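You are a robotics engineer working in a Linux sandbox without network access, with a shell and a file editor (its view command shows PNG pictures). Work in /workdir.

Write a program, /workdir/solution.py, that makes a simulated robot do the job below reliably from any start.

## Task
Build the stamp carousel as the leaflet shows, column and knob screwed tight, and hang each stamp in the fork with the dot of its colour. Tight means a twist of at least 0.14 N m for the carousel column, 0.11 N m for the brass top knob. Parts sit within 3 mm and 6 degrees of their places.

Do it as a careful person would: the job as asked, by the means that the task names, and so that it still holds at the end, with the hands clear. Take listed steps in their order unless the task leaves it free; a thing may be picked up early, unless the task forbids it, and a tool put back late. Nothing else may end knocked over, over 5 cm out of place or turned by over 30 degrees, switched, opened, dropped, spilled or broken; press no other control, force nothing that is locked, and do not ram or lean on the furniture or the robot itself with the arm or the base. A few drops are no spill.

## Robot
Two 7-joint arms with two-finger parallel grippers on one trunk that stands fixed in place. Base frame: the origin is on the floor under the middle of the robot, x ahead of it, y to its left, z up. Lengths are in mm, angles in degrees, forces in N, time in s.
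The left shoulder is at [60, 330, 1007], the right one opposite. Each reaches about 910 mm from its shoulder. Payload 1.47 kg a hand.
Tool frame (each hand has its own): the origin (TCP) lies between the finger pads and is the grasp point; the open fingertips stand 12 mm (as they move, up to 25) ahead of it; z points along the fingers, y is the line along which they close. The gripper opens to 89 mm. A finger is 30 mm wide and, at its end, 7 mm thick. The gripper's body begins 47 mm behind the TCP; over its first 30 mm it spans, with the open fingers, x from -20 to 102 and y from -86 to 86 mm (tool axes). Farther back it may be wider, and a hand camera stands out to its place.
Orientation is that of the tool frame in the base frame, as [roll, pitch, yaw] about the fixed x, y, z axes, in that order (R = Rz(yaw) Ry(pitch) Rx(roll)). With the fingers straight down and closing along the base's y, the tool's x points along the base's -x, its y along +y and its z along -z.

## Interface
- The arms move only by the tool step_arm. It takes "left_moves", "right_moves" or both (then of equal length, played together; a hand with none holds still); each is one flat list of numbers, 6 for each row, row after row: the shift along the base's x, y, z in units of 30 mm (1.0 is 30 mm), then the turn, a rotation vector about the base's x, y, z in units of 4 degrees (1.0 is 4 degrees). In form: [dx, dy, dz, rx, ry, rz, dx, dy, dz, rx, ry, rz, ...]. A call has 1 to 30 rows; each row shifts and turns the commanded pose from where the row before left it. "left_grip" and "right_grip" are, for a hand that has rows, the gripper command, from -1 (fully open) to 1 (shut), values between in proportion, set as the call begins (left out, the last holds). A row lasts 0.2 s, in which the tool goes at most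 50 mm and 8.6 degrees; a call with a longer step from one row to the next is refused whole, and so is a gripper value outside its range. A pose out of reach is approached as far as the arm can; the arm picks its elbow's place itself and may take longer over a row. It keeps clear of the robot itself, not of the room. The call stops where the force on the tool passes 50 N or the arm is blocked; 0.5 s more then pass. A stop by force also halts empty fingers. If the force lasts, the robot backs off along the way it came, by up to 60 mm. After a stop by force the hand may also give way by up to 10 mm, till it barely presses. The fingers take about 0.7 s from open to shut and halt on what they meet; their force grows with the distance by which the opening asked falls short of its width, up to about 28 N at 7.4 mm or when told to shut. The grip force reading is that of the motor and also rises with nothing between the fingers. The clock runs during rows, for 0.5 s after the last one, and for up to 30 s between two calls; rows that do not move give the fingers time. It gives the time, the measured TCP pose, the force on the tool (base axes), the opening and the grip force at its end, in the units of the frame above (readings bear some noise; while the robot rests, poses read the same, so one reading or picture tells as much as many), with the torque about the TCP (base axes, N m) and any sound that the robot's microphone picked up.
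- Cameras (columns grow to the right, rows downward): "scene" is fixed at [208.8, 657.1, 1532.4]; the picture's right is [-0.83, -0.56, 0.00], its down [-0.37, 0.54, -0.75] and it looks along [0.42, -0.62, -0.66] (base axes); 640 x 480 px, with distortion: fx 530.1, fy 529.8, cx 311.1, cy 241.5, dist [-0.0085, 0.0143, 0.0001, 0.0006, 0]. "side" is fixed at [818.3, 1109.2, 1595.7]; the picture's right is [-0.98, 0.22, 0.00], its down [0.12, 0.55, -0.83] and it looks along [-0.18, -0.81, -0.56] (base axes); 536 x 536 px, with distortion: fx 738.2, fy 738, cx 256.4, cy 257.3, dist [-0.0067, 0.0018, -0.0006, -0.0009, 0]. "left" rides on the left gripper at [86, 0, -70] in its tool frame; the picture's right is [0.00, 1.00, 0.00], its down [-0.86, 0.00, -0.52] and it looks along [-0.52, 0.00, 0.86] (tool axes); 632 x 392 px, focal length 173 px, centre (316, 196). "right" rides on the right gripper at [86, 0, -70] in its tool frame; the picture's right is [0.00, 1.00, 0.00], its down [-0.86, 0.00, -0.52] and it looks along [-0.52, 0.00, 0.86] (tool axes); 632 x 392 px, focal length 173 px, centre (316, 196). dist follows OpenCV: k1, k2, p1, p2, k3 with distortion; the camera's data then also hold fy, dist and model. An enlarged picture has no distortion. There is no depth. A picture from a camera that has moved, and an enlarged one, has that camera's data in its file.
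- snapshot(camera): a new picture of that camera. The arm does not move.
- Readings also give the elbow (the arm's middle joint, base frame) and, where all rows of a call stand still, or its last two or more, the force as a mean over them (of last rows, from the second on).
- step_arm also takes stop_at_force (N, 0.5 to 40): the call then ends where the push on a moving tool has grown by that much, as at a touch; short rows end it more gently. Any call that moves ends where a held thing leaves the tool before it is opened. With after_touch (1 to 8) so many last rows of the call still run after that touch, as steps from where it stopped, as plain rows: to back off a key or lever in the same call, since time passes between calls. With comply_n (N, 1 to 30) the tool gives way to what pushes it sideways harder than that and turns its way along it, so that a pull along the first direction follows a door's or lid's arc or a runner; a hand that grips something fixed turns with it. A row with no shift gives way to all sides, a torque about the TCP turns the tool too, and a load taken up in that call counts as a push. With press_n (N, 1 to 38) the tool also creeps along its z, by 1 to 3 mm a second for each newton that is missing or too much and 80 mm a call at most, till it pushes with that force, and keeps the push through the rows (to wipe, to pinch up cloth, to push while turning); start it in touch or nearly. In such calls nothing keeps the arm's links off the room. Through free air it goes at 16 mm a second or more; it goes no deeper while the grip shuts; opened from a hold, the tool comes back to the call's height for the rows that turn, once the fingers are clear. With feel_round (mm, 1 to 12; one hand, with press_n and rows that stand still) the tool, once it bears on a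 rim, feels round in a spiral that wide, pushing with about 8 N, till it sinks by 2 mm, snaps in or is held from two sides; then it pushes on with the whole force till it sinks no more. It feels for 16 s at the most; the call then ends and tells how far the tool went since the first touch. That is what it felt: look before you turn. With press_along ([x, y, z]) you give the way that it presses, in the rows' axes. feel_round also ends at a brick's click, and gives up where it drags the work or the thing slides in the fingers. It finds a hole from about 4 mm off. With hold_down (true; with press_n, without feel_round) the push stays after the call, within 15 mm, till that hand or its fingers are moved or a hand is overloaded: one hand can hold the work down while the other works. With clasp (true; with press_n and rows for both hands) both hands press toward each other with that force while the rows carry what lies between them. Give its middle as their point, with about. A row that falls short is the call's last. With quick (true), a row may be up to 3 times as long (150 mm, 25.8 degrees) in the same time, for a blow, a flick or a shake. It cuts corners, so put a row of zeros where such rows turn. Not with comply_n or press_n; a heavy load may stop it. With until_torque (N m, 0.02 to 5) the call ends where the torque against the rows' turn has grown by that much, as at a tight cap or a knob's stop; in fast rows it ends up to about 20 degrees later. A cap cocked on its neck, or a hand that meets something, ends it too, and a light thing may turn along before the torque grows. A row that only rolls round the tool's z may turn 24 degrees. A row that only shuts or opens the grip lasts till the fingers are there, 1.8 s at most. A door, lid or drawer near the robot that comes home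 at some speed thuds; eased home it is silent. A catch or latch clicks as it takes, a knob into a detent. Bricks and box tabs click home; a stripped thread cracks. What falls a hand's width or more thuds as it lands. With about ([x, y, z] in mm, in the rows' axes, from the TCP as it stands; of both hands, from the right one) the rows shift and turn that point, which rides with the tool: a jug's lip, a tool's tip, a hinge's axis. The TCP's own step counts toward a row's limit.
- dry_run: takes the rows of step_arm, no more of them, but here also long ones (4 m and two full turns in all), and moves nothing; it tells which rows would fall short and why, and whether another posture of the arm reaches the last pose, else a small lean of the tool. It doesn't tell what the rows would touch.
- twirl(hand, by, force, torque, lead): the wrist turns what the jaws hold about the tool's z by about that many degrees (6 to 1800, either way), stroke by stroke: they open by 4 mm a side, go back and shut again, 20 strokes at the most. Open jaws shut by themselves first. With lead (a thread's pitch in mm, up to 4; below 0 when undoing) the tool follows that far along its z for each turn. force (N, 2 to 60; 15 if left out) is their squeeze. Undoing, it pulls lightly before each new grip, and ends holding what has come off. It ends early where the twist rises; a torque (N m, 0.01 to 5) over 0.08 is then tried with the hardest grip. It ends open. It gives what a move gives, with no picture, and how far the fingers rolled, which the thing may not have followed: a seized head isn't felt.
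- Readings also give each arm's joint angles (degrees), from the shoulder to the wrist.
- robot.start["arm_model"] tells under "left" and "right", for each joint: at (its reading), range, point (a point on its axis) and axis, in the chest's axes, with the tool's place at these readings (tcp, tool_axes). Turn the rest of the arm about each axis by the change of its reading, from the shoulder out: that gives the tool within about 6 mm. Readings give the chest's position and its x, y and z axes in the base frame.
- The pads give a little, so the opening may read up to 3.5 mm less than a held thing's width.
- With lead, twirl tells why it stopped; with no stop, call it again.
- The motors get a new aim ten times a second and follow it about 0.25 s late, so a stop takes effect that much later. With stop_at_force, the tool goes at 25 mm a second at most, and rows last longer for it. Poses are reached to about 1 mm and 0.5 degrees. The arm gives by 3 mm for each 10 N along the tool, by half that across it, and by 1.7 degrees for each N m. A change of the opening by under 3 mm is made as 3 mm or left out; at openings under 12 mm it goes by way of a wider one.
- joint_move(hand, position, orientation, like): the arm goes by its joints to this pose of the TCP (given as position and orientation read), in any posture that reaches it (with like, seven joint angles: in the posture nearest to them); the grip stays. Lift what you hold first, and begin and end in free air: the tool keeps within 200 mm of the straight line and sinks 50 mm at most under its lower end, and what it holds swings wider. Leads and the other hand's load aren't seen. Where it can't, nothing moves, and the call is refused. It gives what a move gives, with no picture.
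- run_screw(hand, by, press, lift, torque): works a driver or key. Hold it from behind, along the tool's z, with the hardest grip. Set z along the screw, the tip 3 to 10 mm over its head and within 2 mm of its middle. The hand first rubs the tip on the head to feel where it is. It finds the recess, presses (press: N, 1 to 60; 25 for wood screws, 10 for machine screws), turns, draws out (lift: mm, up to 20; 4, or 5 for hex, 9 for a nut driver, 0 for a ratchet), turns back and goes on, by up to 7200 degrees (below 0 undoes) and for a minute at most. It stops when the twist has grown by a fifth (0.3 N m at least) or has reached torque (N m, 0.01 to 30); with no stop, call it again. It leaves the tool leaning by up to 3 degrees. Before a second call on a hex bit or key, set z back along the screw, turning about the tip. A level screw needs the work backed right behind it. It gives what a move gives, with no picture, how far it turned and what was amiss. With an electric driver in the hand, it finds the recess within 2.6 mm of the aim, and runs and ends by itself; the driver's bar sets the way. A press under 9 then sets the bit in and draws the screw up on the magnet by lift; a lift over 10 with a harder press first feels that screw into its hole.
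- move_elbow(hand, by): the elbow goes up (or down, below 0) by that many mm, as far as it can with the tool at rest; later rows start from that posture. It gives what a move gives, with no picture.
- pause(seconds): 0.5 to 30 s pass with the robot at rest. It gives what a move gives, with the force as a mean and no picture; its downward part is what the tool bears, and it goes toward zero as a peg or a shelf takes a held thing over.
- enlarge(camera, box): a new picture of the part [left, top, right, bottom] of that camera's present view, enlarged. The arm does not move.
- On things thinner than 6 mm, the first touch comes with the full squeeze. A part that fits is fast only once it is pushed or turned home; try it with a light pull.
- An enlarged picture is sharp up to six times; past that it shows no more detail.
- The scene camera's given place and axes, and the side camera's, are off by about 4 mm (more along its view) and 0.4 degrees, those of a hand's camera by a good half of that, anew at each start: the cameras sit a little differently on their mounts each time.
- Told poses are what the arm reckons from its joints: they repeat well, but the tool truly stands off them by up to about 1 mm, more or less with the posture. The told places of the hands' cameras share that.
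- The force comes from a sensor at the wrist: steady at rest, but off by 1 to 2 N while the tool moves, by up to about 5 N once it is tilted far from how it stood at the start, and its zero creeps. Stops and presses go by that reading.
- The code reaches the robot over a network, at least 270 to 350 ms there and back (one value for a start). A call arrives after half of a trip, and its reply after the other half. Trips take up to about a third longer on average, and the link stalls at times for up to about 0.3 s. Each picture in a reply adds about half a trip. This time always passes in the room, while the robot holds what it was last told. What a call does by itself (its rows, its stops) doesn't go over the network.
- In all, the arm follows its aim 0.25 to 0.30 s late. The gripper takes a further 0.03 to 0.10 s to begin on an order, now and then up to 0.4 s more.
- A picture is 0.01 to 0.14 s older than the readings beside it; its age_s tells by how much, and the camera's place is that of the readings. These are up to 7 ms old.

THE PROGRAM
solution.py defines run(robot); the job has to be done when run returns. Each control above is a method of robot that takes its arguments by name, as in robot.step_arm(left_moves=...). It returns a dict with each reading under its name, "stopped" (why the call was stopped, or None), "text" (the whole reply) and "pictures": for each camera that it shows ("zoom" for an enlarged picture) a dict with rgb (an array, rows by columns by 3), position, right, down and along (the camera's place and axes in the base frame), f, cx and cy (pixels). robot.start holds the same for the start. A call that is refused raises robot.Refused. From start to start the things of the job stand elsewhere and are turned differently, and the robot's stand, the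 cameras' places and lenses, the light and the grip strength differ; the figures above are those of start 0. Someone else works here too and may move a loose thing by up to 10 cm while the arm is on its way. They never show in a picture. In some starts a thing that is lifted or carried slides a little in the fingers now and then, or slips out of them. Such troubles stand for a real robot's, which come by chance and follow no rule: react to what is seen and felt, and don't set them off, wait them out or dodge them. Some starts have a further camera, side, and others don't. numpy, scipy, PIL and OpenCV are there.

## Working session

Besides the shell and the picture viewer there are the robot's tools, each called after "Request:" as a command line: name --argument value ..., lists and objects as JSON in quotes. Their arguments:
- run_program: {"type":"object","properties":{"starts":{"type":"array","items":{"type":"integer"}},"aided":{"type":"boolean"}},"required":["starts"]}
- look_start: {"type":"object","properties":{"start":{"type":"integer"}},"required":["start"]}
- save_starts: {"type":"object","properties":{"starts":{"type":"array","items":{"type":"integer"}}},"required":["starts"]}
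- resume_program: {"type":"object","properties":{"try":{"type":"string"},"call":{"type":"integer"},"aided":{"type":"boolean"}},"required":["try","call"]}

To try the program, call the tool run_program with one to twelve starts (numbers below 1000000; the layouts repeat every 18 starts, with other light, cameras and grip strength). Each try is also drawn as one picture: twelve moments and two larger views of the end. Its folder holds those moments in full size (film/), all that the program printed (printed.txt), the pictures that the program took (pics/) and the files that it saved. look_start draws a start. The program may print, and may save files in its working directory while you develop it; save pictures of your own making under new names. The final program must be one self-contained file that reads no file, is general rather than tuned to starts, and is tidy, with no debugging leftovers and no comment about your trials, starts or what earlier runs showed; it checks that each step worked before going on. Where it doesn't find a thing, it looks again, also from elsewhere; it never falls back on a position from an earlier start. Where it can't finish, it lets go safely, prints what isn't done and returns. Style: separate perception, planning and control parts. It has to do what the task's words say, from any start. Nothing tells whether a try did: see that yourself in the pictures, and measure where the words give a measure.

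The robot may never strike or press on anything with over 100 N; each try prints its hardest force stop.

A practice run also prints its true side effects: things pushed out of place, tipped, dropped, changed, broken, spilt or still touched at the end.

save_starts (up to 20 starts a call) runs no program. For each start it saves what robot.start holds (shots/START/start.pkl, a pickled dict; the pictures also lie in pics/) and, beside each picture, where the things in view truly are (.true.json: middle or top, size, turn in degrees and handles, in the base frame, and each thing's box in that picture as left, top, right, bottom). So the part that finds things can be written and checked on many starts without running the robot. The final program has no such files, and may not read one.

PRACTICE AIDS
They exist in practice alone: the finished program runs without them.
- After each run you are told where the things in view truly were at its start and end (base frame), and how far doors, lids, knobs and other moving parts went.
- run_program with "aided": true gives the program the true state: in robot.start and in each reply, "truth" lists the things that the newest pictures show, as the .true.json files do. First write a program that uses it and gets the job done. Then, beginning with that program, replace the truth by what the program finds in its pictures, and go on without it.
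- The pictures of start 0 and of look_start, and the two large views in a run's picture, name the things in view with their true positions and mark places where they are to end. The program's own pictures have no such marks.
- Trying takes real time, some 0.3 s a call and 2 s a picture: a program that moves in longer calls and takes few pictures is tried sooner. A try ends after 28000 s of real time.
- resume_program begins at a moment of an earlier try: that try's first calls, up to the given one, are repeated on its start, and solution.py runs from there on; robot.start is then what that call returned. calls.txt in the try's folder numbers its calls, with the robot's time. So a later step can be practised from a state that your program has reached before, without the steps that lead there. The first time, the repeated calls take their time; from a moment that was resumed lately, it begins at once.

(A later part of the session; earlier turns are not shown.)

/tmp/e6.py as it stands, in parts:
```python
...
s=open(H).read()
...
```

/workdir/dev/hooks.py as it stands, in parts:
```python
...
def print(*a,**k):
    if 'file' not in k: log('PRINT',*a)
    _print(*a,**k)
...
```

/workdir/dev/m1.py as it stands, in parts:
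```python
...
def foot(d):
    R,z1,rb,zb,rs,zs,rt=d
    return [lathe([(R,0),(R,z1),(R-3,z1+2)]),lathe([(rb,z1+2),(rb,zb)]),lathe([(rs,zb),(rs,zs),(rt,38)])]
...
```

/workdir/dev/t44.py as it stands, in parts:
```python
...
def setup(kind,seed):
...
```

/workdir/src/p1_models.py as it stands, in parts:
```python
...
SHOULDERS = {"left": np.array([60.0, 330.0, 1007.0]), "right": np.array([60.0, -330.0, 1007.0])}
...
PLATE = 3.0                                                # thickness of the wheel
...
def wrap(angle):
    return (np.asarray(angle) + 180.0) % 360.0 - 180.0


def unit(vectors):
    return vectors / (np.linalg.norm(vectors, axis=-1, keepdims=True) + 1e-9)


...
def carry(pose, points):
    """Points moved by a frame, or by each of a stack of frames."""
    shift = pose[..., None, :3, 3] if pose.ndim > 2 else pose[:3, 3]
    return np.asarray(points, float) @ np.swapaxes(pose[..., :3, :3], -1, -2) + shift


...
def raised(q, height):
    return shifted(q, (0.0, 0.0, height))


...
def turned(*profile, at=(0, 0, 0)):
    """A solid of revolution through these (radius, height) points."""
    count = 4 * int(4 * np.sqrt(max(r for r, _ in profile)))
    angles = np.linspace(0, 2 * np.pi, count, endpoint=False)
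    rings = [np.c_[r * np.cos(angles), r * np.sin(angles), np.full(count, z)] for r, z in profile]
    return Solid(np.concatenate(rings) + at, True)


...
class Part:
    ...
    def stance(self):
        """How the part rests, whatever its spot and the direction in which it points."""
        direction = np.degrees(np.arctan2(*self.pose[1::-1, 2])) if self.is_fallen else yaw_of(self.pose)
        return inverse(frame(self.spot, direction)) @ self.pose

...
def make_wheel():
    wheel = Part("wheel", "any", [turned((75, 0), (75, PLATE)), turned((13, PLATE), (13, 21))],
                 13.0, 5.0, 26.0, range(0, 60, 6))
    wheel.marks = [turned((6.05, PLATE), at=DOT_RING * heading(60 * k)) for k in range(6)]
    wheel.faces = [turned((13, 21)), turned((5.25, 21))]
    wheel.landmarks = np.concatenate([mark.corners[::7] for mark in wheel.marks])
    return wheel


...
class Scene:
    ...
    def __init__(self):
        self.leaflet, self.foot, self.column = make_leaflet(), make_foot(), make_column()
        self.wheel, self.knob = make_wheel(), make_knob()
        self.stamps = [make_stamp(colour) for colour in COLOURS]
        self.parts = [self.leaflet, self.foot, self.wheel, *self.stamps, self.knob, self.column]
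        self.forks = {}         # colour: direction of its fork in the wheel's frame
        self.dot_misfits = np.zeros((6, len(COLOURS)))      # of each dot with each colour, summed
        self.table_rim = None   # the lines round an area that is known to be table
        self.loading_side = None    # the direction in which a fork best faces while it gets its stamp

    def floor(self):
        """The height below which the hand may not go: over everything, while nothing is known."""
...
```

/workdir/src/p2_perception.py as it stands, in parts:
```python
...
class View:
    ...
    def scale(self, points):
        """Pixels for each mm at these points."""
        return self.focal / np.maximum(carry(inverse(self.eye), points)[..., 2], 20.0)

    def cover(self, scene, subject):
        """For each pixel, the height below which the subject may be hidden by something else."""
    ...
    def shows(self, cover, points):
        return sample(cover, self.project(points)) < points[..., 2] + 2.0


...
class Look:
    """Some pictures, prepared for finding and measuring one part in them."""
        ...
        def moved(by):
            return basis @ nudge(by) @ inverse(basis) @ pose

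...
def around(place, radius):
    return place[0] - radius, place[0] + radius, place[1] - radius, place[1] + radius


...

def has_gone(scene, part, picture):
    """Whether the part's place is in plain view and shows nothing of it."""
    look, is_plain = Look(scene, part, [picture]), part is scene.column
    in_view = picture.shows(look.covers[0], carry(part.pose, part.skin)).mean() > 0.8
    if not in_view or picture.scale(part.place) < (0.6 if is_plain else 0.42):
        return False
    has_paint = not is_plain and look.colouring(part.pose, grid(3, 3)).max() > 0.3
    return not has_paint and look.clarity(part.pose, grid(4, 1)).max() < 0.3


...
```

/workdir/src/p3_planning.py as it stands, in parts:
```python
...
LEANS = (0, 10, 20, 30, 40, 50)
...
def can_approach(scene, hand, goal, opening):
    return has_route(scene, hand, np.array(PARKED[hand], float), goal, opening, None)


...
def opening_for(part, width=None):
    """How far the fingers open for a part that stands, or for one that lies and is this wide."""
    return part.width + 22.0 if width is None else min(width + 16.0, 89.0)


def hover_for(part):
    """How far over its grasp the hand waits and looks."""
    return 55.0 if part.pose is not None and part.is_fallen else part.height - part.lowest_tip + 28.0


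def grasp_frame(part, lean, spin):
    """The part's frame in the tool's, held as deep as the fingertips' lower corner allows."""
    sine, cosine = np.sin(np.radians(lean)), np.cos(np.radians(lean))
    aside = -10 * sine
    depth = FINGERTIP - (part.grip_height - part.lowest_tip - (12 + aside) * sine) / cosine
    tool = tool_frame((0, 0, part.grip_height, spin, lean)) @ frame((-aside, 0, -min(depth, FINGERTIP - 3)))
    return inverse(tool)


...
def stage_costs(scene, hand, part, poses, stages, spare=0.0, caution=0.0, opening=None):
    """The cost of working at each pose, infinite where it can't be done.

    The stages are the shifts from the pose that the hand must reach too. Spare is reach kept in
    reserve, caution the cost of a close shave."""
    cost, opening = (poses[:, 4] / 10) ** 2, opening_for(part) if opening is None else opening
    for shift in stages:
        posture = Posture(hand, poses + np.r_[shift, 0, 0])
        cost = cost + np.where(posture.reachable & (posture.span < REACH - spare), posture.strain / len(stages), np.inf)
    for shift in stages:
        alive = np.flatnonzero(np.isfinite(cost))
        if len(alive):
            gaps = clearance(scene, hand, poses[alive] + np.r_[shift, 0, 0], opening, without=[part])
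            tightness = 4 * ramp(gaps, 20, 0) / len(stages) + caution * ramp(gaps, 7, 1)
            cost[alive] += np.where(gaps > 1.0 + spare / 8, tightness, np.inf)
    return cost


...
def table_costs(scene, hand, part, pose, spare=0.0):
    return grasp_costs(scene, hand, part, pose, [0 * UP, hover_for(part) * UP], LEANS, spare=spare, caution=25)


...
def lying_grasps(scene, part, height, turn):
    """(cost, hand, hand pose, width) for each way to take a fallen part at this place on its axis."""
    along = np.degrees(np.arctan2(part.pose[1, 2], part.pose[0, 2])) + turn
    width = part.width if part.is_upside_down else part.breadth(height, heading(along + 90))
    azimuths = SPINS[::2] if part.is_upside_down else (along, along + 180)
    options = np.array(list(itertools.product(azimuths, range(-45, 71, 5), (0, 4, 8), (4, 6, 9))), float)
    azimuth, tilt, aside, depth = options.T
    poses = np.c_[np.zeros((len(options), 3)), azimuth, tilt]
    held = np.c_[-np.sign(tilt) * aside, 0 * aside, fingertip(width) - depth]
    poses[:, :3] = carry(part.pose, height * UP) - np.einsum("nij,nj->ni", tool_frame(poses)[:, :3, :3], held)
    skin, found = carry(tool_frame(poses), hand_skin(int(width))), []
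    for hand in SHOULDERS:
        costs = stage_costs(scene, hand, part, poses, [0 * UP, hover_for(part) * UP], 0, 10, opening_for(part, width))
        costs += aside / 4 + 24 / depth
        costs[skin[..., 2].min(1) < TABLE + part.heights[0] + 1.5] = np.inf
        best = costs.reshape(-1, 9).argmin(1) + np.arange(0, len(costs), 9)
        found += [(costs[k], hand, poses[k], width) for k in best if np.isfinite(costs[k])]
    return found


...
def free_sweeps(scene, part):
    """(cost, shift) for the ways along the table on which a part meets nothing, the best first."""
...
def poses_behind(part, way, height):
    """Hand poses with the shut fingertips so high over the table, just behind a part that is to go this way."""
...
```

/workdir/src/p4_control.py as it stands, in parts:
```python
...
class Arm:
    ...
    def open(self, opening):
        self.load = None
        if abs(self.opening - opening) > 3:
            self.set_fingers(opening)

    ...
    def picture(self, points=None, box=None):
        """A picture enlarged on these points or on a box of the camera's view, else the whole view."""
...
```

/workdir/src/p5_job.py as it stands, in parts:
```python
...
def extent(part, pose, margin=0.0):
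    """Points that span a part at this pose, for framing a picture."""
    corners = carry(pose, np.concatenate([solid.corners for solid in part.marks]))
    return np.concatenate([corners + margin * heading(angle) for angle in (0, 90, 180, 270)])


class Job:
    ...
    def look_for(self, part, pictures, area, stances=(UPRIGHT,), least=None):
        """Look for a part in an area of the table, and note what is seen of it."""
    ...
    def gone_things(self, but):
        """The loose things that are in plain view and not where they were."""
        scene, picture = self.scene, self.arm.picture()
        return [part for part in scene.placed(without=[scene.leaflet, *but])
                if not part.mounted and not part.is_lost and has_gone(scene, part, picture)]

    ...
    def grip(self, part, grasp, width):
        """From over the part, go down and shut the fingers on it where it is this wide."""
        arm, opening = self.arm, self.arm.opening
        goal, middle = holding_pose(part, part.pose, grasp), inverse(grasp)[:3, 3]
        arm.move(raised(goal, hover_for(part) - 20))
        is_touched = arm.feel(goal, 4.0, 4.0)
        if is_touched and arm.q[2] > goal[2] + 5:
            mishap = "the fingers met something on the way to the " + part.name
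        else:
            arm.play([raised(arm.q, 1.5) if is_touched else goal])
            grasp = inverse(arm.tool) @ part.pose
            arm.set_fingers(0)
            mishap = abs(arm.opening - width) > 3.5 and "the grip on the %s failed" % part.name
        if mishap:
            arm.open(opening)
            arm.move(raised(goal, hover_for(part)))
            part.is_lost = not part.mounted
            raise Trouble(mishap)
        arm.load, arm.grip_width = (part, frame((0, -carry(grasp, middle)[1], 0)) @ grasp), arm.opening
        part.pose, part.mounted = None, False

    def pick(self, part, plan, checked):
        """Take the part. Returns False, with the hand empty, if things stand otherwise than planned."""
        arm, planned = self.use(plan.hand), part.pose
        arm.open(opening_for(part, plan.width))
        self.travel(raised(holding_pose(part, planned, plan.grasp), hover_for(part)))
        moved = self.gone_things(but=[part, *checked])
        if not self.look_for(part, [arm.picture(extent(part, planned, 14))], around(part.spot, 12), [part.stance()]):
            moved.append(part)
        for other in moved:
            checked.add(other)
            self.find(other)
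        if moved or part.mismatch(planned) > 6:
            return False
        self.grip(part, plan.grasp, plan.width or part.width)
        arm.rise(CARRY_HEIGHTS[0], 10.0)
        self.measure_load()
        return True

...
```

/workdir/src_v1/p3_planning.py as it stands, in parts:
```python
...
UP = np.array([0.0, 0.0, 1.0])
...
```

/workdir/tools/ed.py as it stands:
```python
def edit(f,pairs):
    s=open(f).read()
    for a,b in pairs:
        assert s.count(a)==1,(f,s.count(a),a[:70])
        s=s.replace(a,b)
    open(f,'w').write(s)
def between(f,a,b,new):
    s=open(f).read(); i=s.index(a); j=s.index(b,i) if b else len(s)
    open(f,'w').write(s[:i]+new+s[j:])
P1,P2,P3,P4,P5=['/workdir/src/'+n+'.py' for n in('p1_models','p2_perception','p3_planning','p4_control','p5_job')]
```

View /workdir/view/a.png

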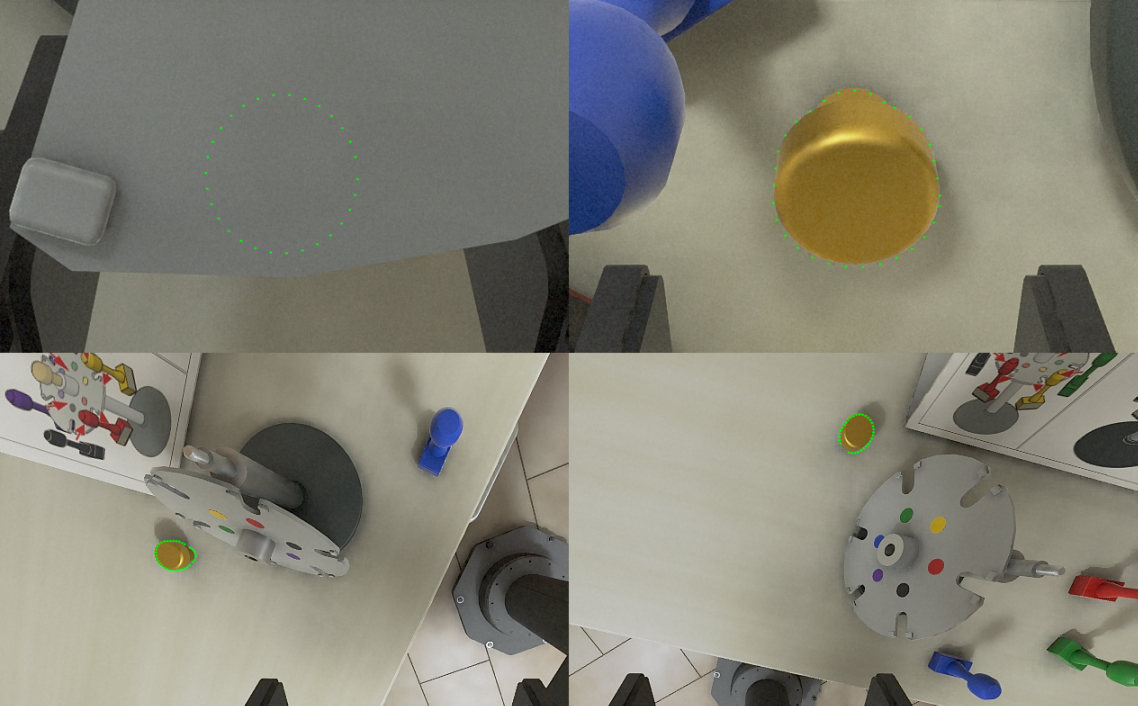

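```bash
cd /workdir && cat > /tmp/e.py <<'EOF'
exec(open('/workdir/tools/ed.py').read())
edit(P1,[("""    wheel.faces = [turned((13, 21)), turned((5.25, 21))]
""","""    wheel.faces = [turned((13, 21)), turned((5.25, 21))]
    wheel.bulk = [turned((75, -18), (75, PLATE)), wheel.solids[1]]      # too thick to fit between skin points
"""),
("""        self.loading_side = None    # the direction in which a fork best faces while it gets its stamp
""","""        self.loading_side = None    # the direction in which a fork best faces while it gets its stamp
        self.blocked = []       # the hand poses that were not reached because something was in the way
""")])
edit(P2,[("""def has_gone(scene, part, picture):
    \"\"\"Whether the part's place is in plain view and shows nothing of it.\"\"\"
    look, is_plain = Look(scene, part, [picture]), part is scene.column
    in_view = picture.shows(look.covers[0], carry(part.pose, part.skin)).mean() > 0.8
    if not in_view or picture.scale(part.place) < (0.6 if is_plain else 0.42):
        return False
""","""def share_in_view(scene, part, picture):
    return picture.shows(picture.cover(scene, part), carry(part.pose, part.skin)).mean()


def has_gone(scene, part, picture):
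    \"\"\"Whether the part's place is in plain view and shows nothing of it.\"\"\"
    look, is_plain = Look(scene, part, [picture]), part is scene.column
    if share_in_view(scene, part, picture) <= 0.8 or picture.scale(part.place) < (0.6 if is_plain else 0.42):
        return False
""")])
edit(P3,[("""def grasp_frame(part, lean, spin):""","""def descent(part):
    \"\"\"The stages of the hand's way from over a part down to it.\"\"\"
    return np.linspace(0, hover_for(part), 3)[:, None] * UP


def grasp_frame(part, lean, spin):"""),
("[0 * UP, hover_for(part) * UP], LEANS,","descent(part), LEANS,"),
("poses, [0 * UP, hover_for(part) * UP], 0, 10,","poses, descent(part), 0, 10,"),
("""    cost, opening = (poses[:, 4] / 10) ** 2, opening_for(part) if opening is None else opening
""","""    cost, opening = (poses[:, 4] / 10) ** 2, opening_for(part) if opening is None else opening
    for q in scene.blocked:
        cost = cost + 30 * (np.abs(np.c_[poses[:, :3] - q[:3], wrap(poses[:, 3:] - q[3:])]) < (20, 20, 20, 35, 8)).all(1)
""")])
edit(P5,[("""            mishap = "the fingers met something on the way to the " + part.name
""","""            mishap = "the hand met something on the way to the " + part.name
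            self.scene.blocked.append(goal)
"""),
("""        moved = self.gone_things(but=[part, *checked])
        if not self.look_for(part, [arm.picture(extent(part, planned, 14))], around(part.spot, 12), [part.stance()]):
            moved.append(part)
""","""        moved, picture = self.gone_things(but=[part, *checked]), arm.picture(extent(part, planned, 14))
        is_hidden = part in checked and share_in_view(self.scene, part, picture) < 0.5
        if not is_hidden and not self.look_for(part, [picture], around(part.spot, 12), [part.stance()]):
            moved.append(part)
""")])
EOF
python3 /tmp/e.py; awk 'length>120{print FILENAME": "$0}' src/*.py; grep -n "hover_for(part) \* UP" src/*.py; cat dev/t4.py | head -40 | cut -c1-200; sed -n '/^def plan_retake/,/^def plan_loading_side/p' src/p3_planning.py
```

```text
src/p3_planning.py:         cost = cost + 30 * (np.abs(np.c_[poses[:, :3] - q[:3], wrap(poses[:, 3:] - q[3:])]) < (20, 20, 20, 35, 8)).all(1)
exec(open('dev/off.py').read())
import json
LEAF={}
for d in glob.glob('runs/010_*'): LEAF[int(d[-2:])%18]=pickle.load(open(d+'/T.pkl','rb'))
def scene_for(i,rng):
    T={}
    for f in glob.glob(f'shots/{i}/pics/*.true.json'):
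        j=json.load(open(f)); 
        for t in (j if isinstance(j,list) else j.get('things',j.get('truth'))): T[t['name']]=t
    T.update(LEAF.get(i,{})); S=Scene()
    for p in S.parts[1:]: t=T[tname(p)]; p.pose=frame([*t['centre'][:2],800],t['yaw']); p.label=1
    tl=T.get(tname(S.leaflet))
    if tl: S.leaflet.pose=frame(np.array(tl['centre'])-96.5*heading(tl['yaw']+90)-[0,0,129],tl['yaw']+90,30)
    else: S.leaflet.pose=frame([max([p.place[0]+p.radius+15 for p in S.parts[1:] if abs(p.place[1]-S.foot.place[1])<210]),S.foot.place[1],804],0,30)
    S.forks=dict(zip(COLOURS,rng.permutation(6)*60.)); S.note_table()
    return S
LAST=[]
if __name__=='__main__':
  for i in map(int,sys.argv[1:]):
    rng=np.random.default_rng(i); S=scene_for(i,rng); t0=time.time(); out='%d:'%i; Q={h:np.array(PARKED[h],float) for h in PARKED}; cur=[None]; worst=[99]
    def go(h,q,o,load=None):
        if cur[0] not in(None,h): c=cur[0]; cur[0]=None; go(c,np.array(PARKED[c],float),45)
        cur[0]=h; LAST[:]=[q,o,load and load[0].name,clearance(S,h,np.array([Q[h],q]),o,load)]; r=plan_route(S,h,Q[h],q,o,load); Q[h]=r[-1]; worst[0]=min(worst[0],clearance(S,h,r,o,load).min())
    def do(p,tc,aside=False):
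        global out
        out+=' '+p.name[:3]
        for _ in range(4):
            bias=np.zeros((2,5,24))+np.array([h!=cur[0] for h in SHOULDERS])[:,None,None]
            pl=plan_transfer(S,p,tc,bias,aside and S.foot); g=pl.grasp; h=pl.hand; out+='%s%s%d'%('' if pl.is_final else '*',h[0].upper(),round(tool_pose(inverse(g))[4]))
            q=holding_pose(p,p.pose,g); go(h,raised(q,hover_for(p)),opening_for(p)); Q[h]=raised(unwound(h,q),25); p.pose=None; q=holding_pose(p,pl.target,g)
            if pl.is_final:
                b=S.wheel if S.wheel.mounted else S.column if S.column.mounted else S.foot
            go(h,shifted(q,entry_shift(S,pl.target)) if pl.is_final and p in S.stamps else within_reach(h,[raised(q,57 if p is S.wheel else 38)])[0],p.width,(p,g))
            p.pose=pl.target; p.mounted=pl.is_final; Q[h]=within_reach(h,[raised(unwound(h,q),hover_for(p)-10)])[0]
            if pl.is_final or aside: return
    try:
        z=np.zeros(24); do(S.column,z); plan_upright(S,S.column,cur[0])
        for p in [S.knob,*S.stamps]:
            if np.linalg.norm(p.place-S.foot.place)<132: do(p,None,True)
        do(S.wheel,wheel_turn_costs(S)); do(S.knob,z); plan_upright(S,S.knob,cur[0])
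def plan_retake(scene, part, doubt):
    """The hand and the grasp for a part that is on the carousel, but not as it should be."""
    hands, turn = list(SHOULDERS), yaw_of(scene.seat(part)) - yaw_of(part.pose)
    costs = np.array([seat_costs(scene, hand, part) for hand in hands])
    if part in scene.stamps and scene.misturn(part) < FORK_TURN:
        costs = costs + np.roll(costs, -int(round(turn / 15)), 2)
    cost, hand, lean, spin, _ = cheapest((costs + doubt(costs.shape))[..., None], hands)
    if not np.isfinite(cost):
        raise Crowded("no hand can get at the " + part.name)
    return hand, grasp_frame(part, lean, spin) @ frame(yaw=-turn)


def plan_loading_side(scene):
```

```bash
cd /workdir && cat > /tmp/e.py <<'EOF'
exec(open('/workdir/tools/ed.py').read())
edit(P3,[("""        cost = cost + 30 * (np.abs(np.c_[poses[:, :3] - q[:3], wrap(poses[:, 3:] - q[3:])]) < (20, 20, 20, 35, 8)).all(1)
""","""        off = np.abs(np.c_[poses[:, :3] - q[:3], wrap(poses[:, 3:] - q[3:])])
        cost = cost + 30 * (off < (20, 20, 20, 35, 8)).all(1)
""")])
edit(P5,[("""        part.pose, part.mounted = None, False
""","""        part.pose, part.mounted, self.scene.blocked = None, False, []
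""")])
edit(P1,[("""the hand poses that were not reached because something was in the way""","""the hand poses not reached since the last grip, because something was in the way""")])
EOF
python3 /tmp/e.py; awk 'length>120{print FILENAME": "$0}' src/*.py
(timeout 550 python3 dev/t44.py knob 0 80 > /tmp/a0.txt 2>&1 &  timeout 550 python3 dev/t44.py stamp 0 130 > /tmp/a1.txt 2>&1; wait); cat /tmp/a0.txt /tmp/a1.txt | cut -c1-200; sed -n '160,172p' runs/027_start115/calls.txt | cut -c1-100
```

```text
knob 1  [r90 l189 lean180] dragl t-25 49 [r117 l157 lean180] [r248 l180 lean180] [r251 l202 lean90] [r226 l180 lean0] final 9s
knob 3  [r102 l191 lean0] dragr t-25 94 [r147 l166 lean0] final 8s
knob 5  [r79 l71 lean180] dragl t-25 49 [r95 l28 lean180] STUCK 6s
knob 6  [r119 l173 lean68] dragr t0 49 [r108 l204 lean68] dragl t-25 49 [r119 l173 lean68] dragr t0 49 [r108 l204 lean68] dragl t-25 49 [r119 l173 lean68] dragr t0 49 [r108 l204 lean68] dragl t-25 49 
knob 8  [r198 l24 lean0] dragl t15 94 [r178 l47 lean0] final 8s
knob 12  [r101 l181 lean0] STUCK 8s
knob 13  [r150 l20 lean180] dragr t30 49 [r126 l32 lean180] STUCK 2s
knob 15  [r116 l37 lean180] dragr t45 49 [r115 l26 lean180] STUCK 3s
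knob 16  [r84 l156 lean180] dragr t-25 94 [r146 l137 lean180] [r163 l139 lean90] [r239 l186 lean90] [r254 l166 lean0] final 5s
knob 20  [r131 l13 lean0] STUCK 4s
knob 22  [r97 l70 lean0] dragr t45 94 [r125 l115 lean0] [r165 l131 lean0] final 12s
knob 23  [r88 l17 lean68] STUCK 1s
knob 25  [r96 l90 lean0] dragl t-25 49 [r129 l47 lean0] [r150 l81 lean0] final 9s
knob 30  [r126 l46 lean0] dragr t15 49 [r129 l58 lean0] [r180 l141 lean0] final 9s
knob 39  [r89 l61 lean90] dragl t-25 94 [r116 l147 lean90] [r234 l207 lean90] [r215 l207 lean0] final 2s
knob 40  [r132 l35 lean180] dragl t15 94 [r168 l58 lean180] [r172 l65 lean90] [r234 l131 lean90] [r191 l131 lean0] final 3s
knob 41  [r88 l141 lean180] dragr t-25 94 [r156 l93 lean180] [r160 l84 lean90] [r232 l148 lean90] [r206 l127 lean0] final 4s
knob 42  [r101 l110 lean68] dragr t-25 94 [r174 l33 lean68] dragr t15 49 [r130 l64 lean68] [r278 l130 lean68] [r256 l109 lean0] final 3s
knob 51  [r104 l37 lean180] STUCK 1s
knob 58  [r111 l52 lean180] dragr t45 49 [r108 l74 lean180] [r236 l197 lean180] [r189 l175 lean90] [r236 l197 lean90] [r214 l197 lean0] final 5s
knob 59  [r86 l31 lean180] STUCK 2s
knob 63  [r97 l138 lean180] dragl t-25 94 [r171 l161 lean180] [r173 l166 lean90] [r199 l144 lean0] final 3s
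knob 64  [r80 l185 lean180] dragl t-25 94 [r138 l97 lean180] [r152 l81 lean90] [r241 l142 lean90] [r225 l121 lean0] final 5s
knob 67  [r137 l34 lean68] dragl t15 94 [r161 l79 lean68] [r149 l78 lean0] final 1s
knob 71  [r92 l103 lean68] dragr t45 49 [r121 l146 lean68] [r146 l192 lean0] final 3s
knob 73  [r106 l182 lean180] dragl t-25 49 [r118 l139 lean180] [r248 l158 lean180] [r226 l158 lean90] [r226 l158 lean0] final 6s
knob 75  [r91 l157 lean0] dragr t-25 94 [r161 l132 lean0] final 7s
knob 27 of 80 [1, 3, 5, 6, 8, 12, 13, 15, 16, 20, 22, 23, 25, 30, 39, 40, 41, 42, 51, 58, 59, 63, 64, 67, 71, 73, 75]
stamp 1  [r90 l72 lean99] dragl t-25 49 [r82 l84 lean99] [r248 l180 lean99] [r205 l136 lean0] final 6s
stamp 45  [r169 l20 lean99] dragr t0 94 [r176 l43 lean99] [r228 l144 lean99] [r159 l166 lean0] final 2s
stamp 75  [r91 l78 lean0] dragr t0 49 [r90 l38 lean0] STUCK 18s
stamp 83  [r103 l140 lean0] dragr t0 49 [r109 l140 lean0] final 14s
stamp 91  [r96 l77 lean99] dragr t30 94 [r131 l122 lean99] [r258 l158 lean99] [r193 l136 lean0] final 2s
stamp 107  [r136 l16 lean99] dragr t-25 49 [r91 l38 lean99] [r242 l126 lean99] [r238 l82 lean0] final 3s
stamp 113  [r91 l186 lean0] dragl t-25 94 [r139 l166 lean0] final 7s
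stamp 7 of 130 [1, 45, 75, 83, 91, 107, 113]
160 458.5 s step_arm
161 459.7 s step_arm
162 461.6 s pause
163 463.1 s step_arm
164 466.6 s step_arm
165 468.4 s step_arm
166 471.3 s step_arm
167 471.7 s enlarge
168 476.9 s step_arm
169 477.3 s enlarge
170 487.8 s step_arm
171 489.3 s step_arm
172 490.5 s move_elbow
```

```bash
cd /workdir && cat > /tmp/t5.py <<'EOF'
import sys; sys.argv=['x']
exec(open('/workdir/dev/t44.py').read())
for seed in (12,6,3):
    S,p=setup('knob',seed); print(seed,'foot',S.foot.place,'knob',p.spot-S.foot.spot,[(o.name[:3],(o.spot-p.spot)[:2].round().tolist()) for o in S.stamps if o.pose is not None and np.linalg.norm(o.spot-p.spot)<160])
    fs=free_sweeps(S,p); print(len(fs),[(round(c,1),s[:2].round().tolist()) for c,s in fs[:6]])
    n=0
    for (d,shift),h in itertools.product(fs,(3,14)):
        poses=poses_behind(p,unit(shift),h); stages=[0*UP,35*UP,shift/2,shift,shift+35*UP]
        for hand in SHOULDERS:
            c=stage_costs(S,hand,p,poses,stages,0,10,0)
            if np.isfinite(c).any():
                n+=1
                if n<7: print('  ',round(d,1),shift[:2].round(),h,hand,c.min().round(1),poses[c.argmin()].round(),can_approach(S,hand,raised(poses[c.argmin()],35),0))
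    print('  feasible',n)
EOF
python3 /tmp/t5.py
```

```text
12 foot [537. -24. 800.] knob [ -9.44 101.07   0.  ] [('yel', [10.0, 45.0])]
20 [(np.float64(14.2), [87.0, 23.0]), (np.float64(14.5), [-64.0, 64.0]), (np.float64(16.2), [-39.0, 22.0]), (np.float64(16.4), [90.0, 0.0]), (np.float64(16.8), [-32.0, 32.0]), (np.float64(17.4), [-78.0, 45.0])]
   17.7 [43. 12.] 14 right 54.5 [486.  75. 842. 345.  45.] True
  feasible 1
6 foot [625.  26. 800.] knob [ -42.17 -111.53    0.  ] [('red', [22.0, -82.0]), ('gre', [121.0, -81.0]), ('pur', [21.0, -156.0]), ('bla', [-55.0, -5.0])]
24 [(np.float64(10.4), [87.0, -23.0]), (np.float64(12.2), [78.0, -45.0]), (np.float64(12.4), [90.0, 0.0]), (np.float64(14.1), [43.0, -12.0]), (np.float64(14.2), [45.0, 0.0]), (np.float64(14.2), [39.0, -23.0])]
   14.2 [ 64. -64.] 14 right 13.8 [559. -58. 840. 240.   0.] True
   14.4 [ 32. -32.] 14 left 12.6 [559. -58. 840. 240.   0.] True
   14.4 [ 32. -32.] 14 right 14.8 [559. -58. 840. 240.   0.] True
   15.3 [ 23. -39.] 3 left 28.6 [528.  -3. 832. 240. -25.] True
   15.3 [ 23. -39.] 3 right 31.2 [528.  -3. 832. 240. -25.] True
   15.3 [ 23. -39.] 14 left 32.1 [560. -60. 843. 210. -25.] True
  feasible 14
3 foot [635.   9. 800.] knob [-92.52  43.67   0.  ] [('red', [-41.0, -153.0]), ('pur', [-73.0, -8.0])]
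27 [(np.float64(10.6), [-23.0, 87.0]), (np.float64(11.0), [-45.0, 78.0]), (np.float64(12.1), [0.0, 90.0]), (np.float64(13.8), [-64.0, 64.0]), (np.float64(13.9), [23.0, 87.0]), (np.float64(14.7), [-22.0, 39.0])]
   10.6 [-23.  87.] 3 left 14.0 [540.  19. 832. 195. -25.] False
   10.6 [-23.  87.] 3 right 16.2 [540.  19. 832. 195. -25.] False
   10.6 [-23.  87.] 14 left 9.1 [540.  19. 843. 195. -25.] False
   10.6 [-23.  87.] 14 right 11.2 [540.  19. 843. 195. -25.] False
   11.0 [-45.  78.] 14 left 22.9 [550.  19. 843. 195. -25.] False
   11.0 [-45.  78.] 14 right 25.1 [550.  19. 843. 195. -25.] False
  feasible 62
```

```bash
cd /workdir && ls && cat tools/build.sh && wc -l src/*.py && awk 'length>120' src/*.py | head && diff -r src src_v8 | head -150
```

```text
__pycache__
dev
pics
runs
shots
solution.py
src
src_v1
src_v2
src_v3
src_v4
src_v5a
src_v5b
src_v6
src_v7
src_v8
start0
tools
view
#!/bin/bash
# build.sh final | dev [STOP] [RESUME tuple]
cd /workdir
cat src/p*.py > solution.py
if [ "$1" = dev ]; then printf '\n_STOP=%s\n_RESUME=%s\n_FAULT=%s\n' "${2:-None}" "${3:-None}" "${4:-None}" >> solution.py; cat dev/hooks.py >> solution.py; fi
python3 -m py_compile solution.py && echo built
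   404 src/p1_models.py
   551 src/p2_perception.py
   672 src/p3_planning.py
   174 src/p4_control.py
   668 src/p5_job.py
  2469 total
diff -r src/p1_models.py src_v8/p1_models.py
250d249
<     wheel.bulk = [turned((75, -18), (75, PLATE)), wheel.solids[1]]      # too thick to fit between skin points
333d331
<         self.blocked = []       # the hand poses not reached since the last grip, because something was in the way
diff -r src/p2_perception.py src_v8/p2_perception.py
457,460d456
< def share_in_view(scene, part, picture):
<     return picture.shows(picture.cover(scene, part), carry(part.pose, part.skin)).mean()
< 
< 
464c460,461
<     if share_in_view(scene, part, picture) <= 0.8 or picture.scale(part.place) < (0.6 if is_plain else 0.42):
---
>     in_view = picture.shows(look.covers[0], carry(part.pose, part.skin)).mean() > 0.8
>     if not in_view or picture.scale(part.place) < (0.6 if is_plain else 0.42):
diff -r src/p3_planning.py src_v8/p3_planning.py
290,294d289
< def descent(part):
<     """The stages of the hand's way from over a part down to it."""
<     return np.linspace(0, hover_for(part), 3)[:, None] * UP
< 
< 
317,319d311
<     for q in scene.blocked:
<         off = np.abs(np.c_[poses[:, :3] - q[:3], wrap(poses[:, 3:] - q[3:])])
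<         cost = cost + 30 * (off < (20, 20, 20, 35, 8)).all(1)
343c335
<     return grasp_costs(scene, hand, part, pose, descent(part), LEANS, spare=spare, caution=25)
---
>     return grasp_costs(scene, hand, part, pose, [0 * UP, hover_for(part) * UP], LEANS, spare=spare, caution=25)
492c484
<         costs = stage_costs(scene, hand, part, poses, descent(part), 0, 10, opening_for(part, width))
---
>         costs = stage_costs(scene, hand, part, poses, [0 * UP, hover_for(part) * UP], 0, 10, opening_for(part, width))
diff -r src/p5_job.py src_v8/p5_job.py
285,286c285
<             mishap = "the hand met something on the way to the " + part.name
<             self.scene.blocked.append(goal)
---
>             mishap = "the fingers met something on the way to the " + part.name
298c297
<         part.pose, part.mounted, self.scene.blocked = None, False, []
---
>         part.pose, part.mounted = None, False
305,307c304,305
<         moved, picture = self.gone_things(but=[part, *checked]), arm.picture(extent(part, planned, 14))
<         is_hidden = part in checked and share_in_view(self.scene, part, picture) < 0.5
<         if not is_hidden and not self.look_for(part, [picture], around(part.spot, 12), [part.stance()]):
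---
>         moved = self.gone_things(but=[part, *checked])
>         if not self.look_for(part, [arm.picture(extent(part, planned, 14))], around(part.spot, 12), [part.stance()]):
```

```bash
cd /workdir; ls runs | tail -20; cat tools/chk.py
```

```text
023_start109
023_start110
023_start111
023_start112
023_start113
024_start112
025_start112
026_start112
027_start114
027_start115
027_start116
027_start117
027_start118
027_start119
027_start120
027_start121
027_start122
027_start123
027_start124
027_start125
# usage: chk.py < lines "start fx fy | wx wy wyaw | (x y yaw)*6 | cx cy | kx ky"
import sys,numpy as np
for l in sys.stdin:
    v=np.array(l.replace('|',' ').split(),float)
    if not len(v): continue
    n,f,w,wy,st=v[0],v[1:3],v[3:5],v[5],v[6:24].reshape(6,3)
    e=[];y=[]
    for k,(x,yy,a) in enumerate(st):
        d=np.radians(wy-90+60*k); e.append(np.hypot(*(np.array([x,yy])-w-56.6*np.array([np.cos(d),np.sin(d)])))); y.append((a-wy-60*k+180)%360-180)
    print(int(n),'wheel off %.1f'%np.hypot(*(w-f)),'pos',np.round(e,1),'yaw',np.array(y,int),'OK' if max(e)<3 and max(np.abs(y))<6 else 'BAD')
```

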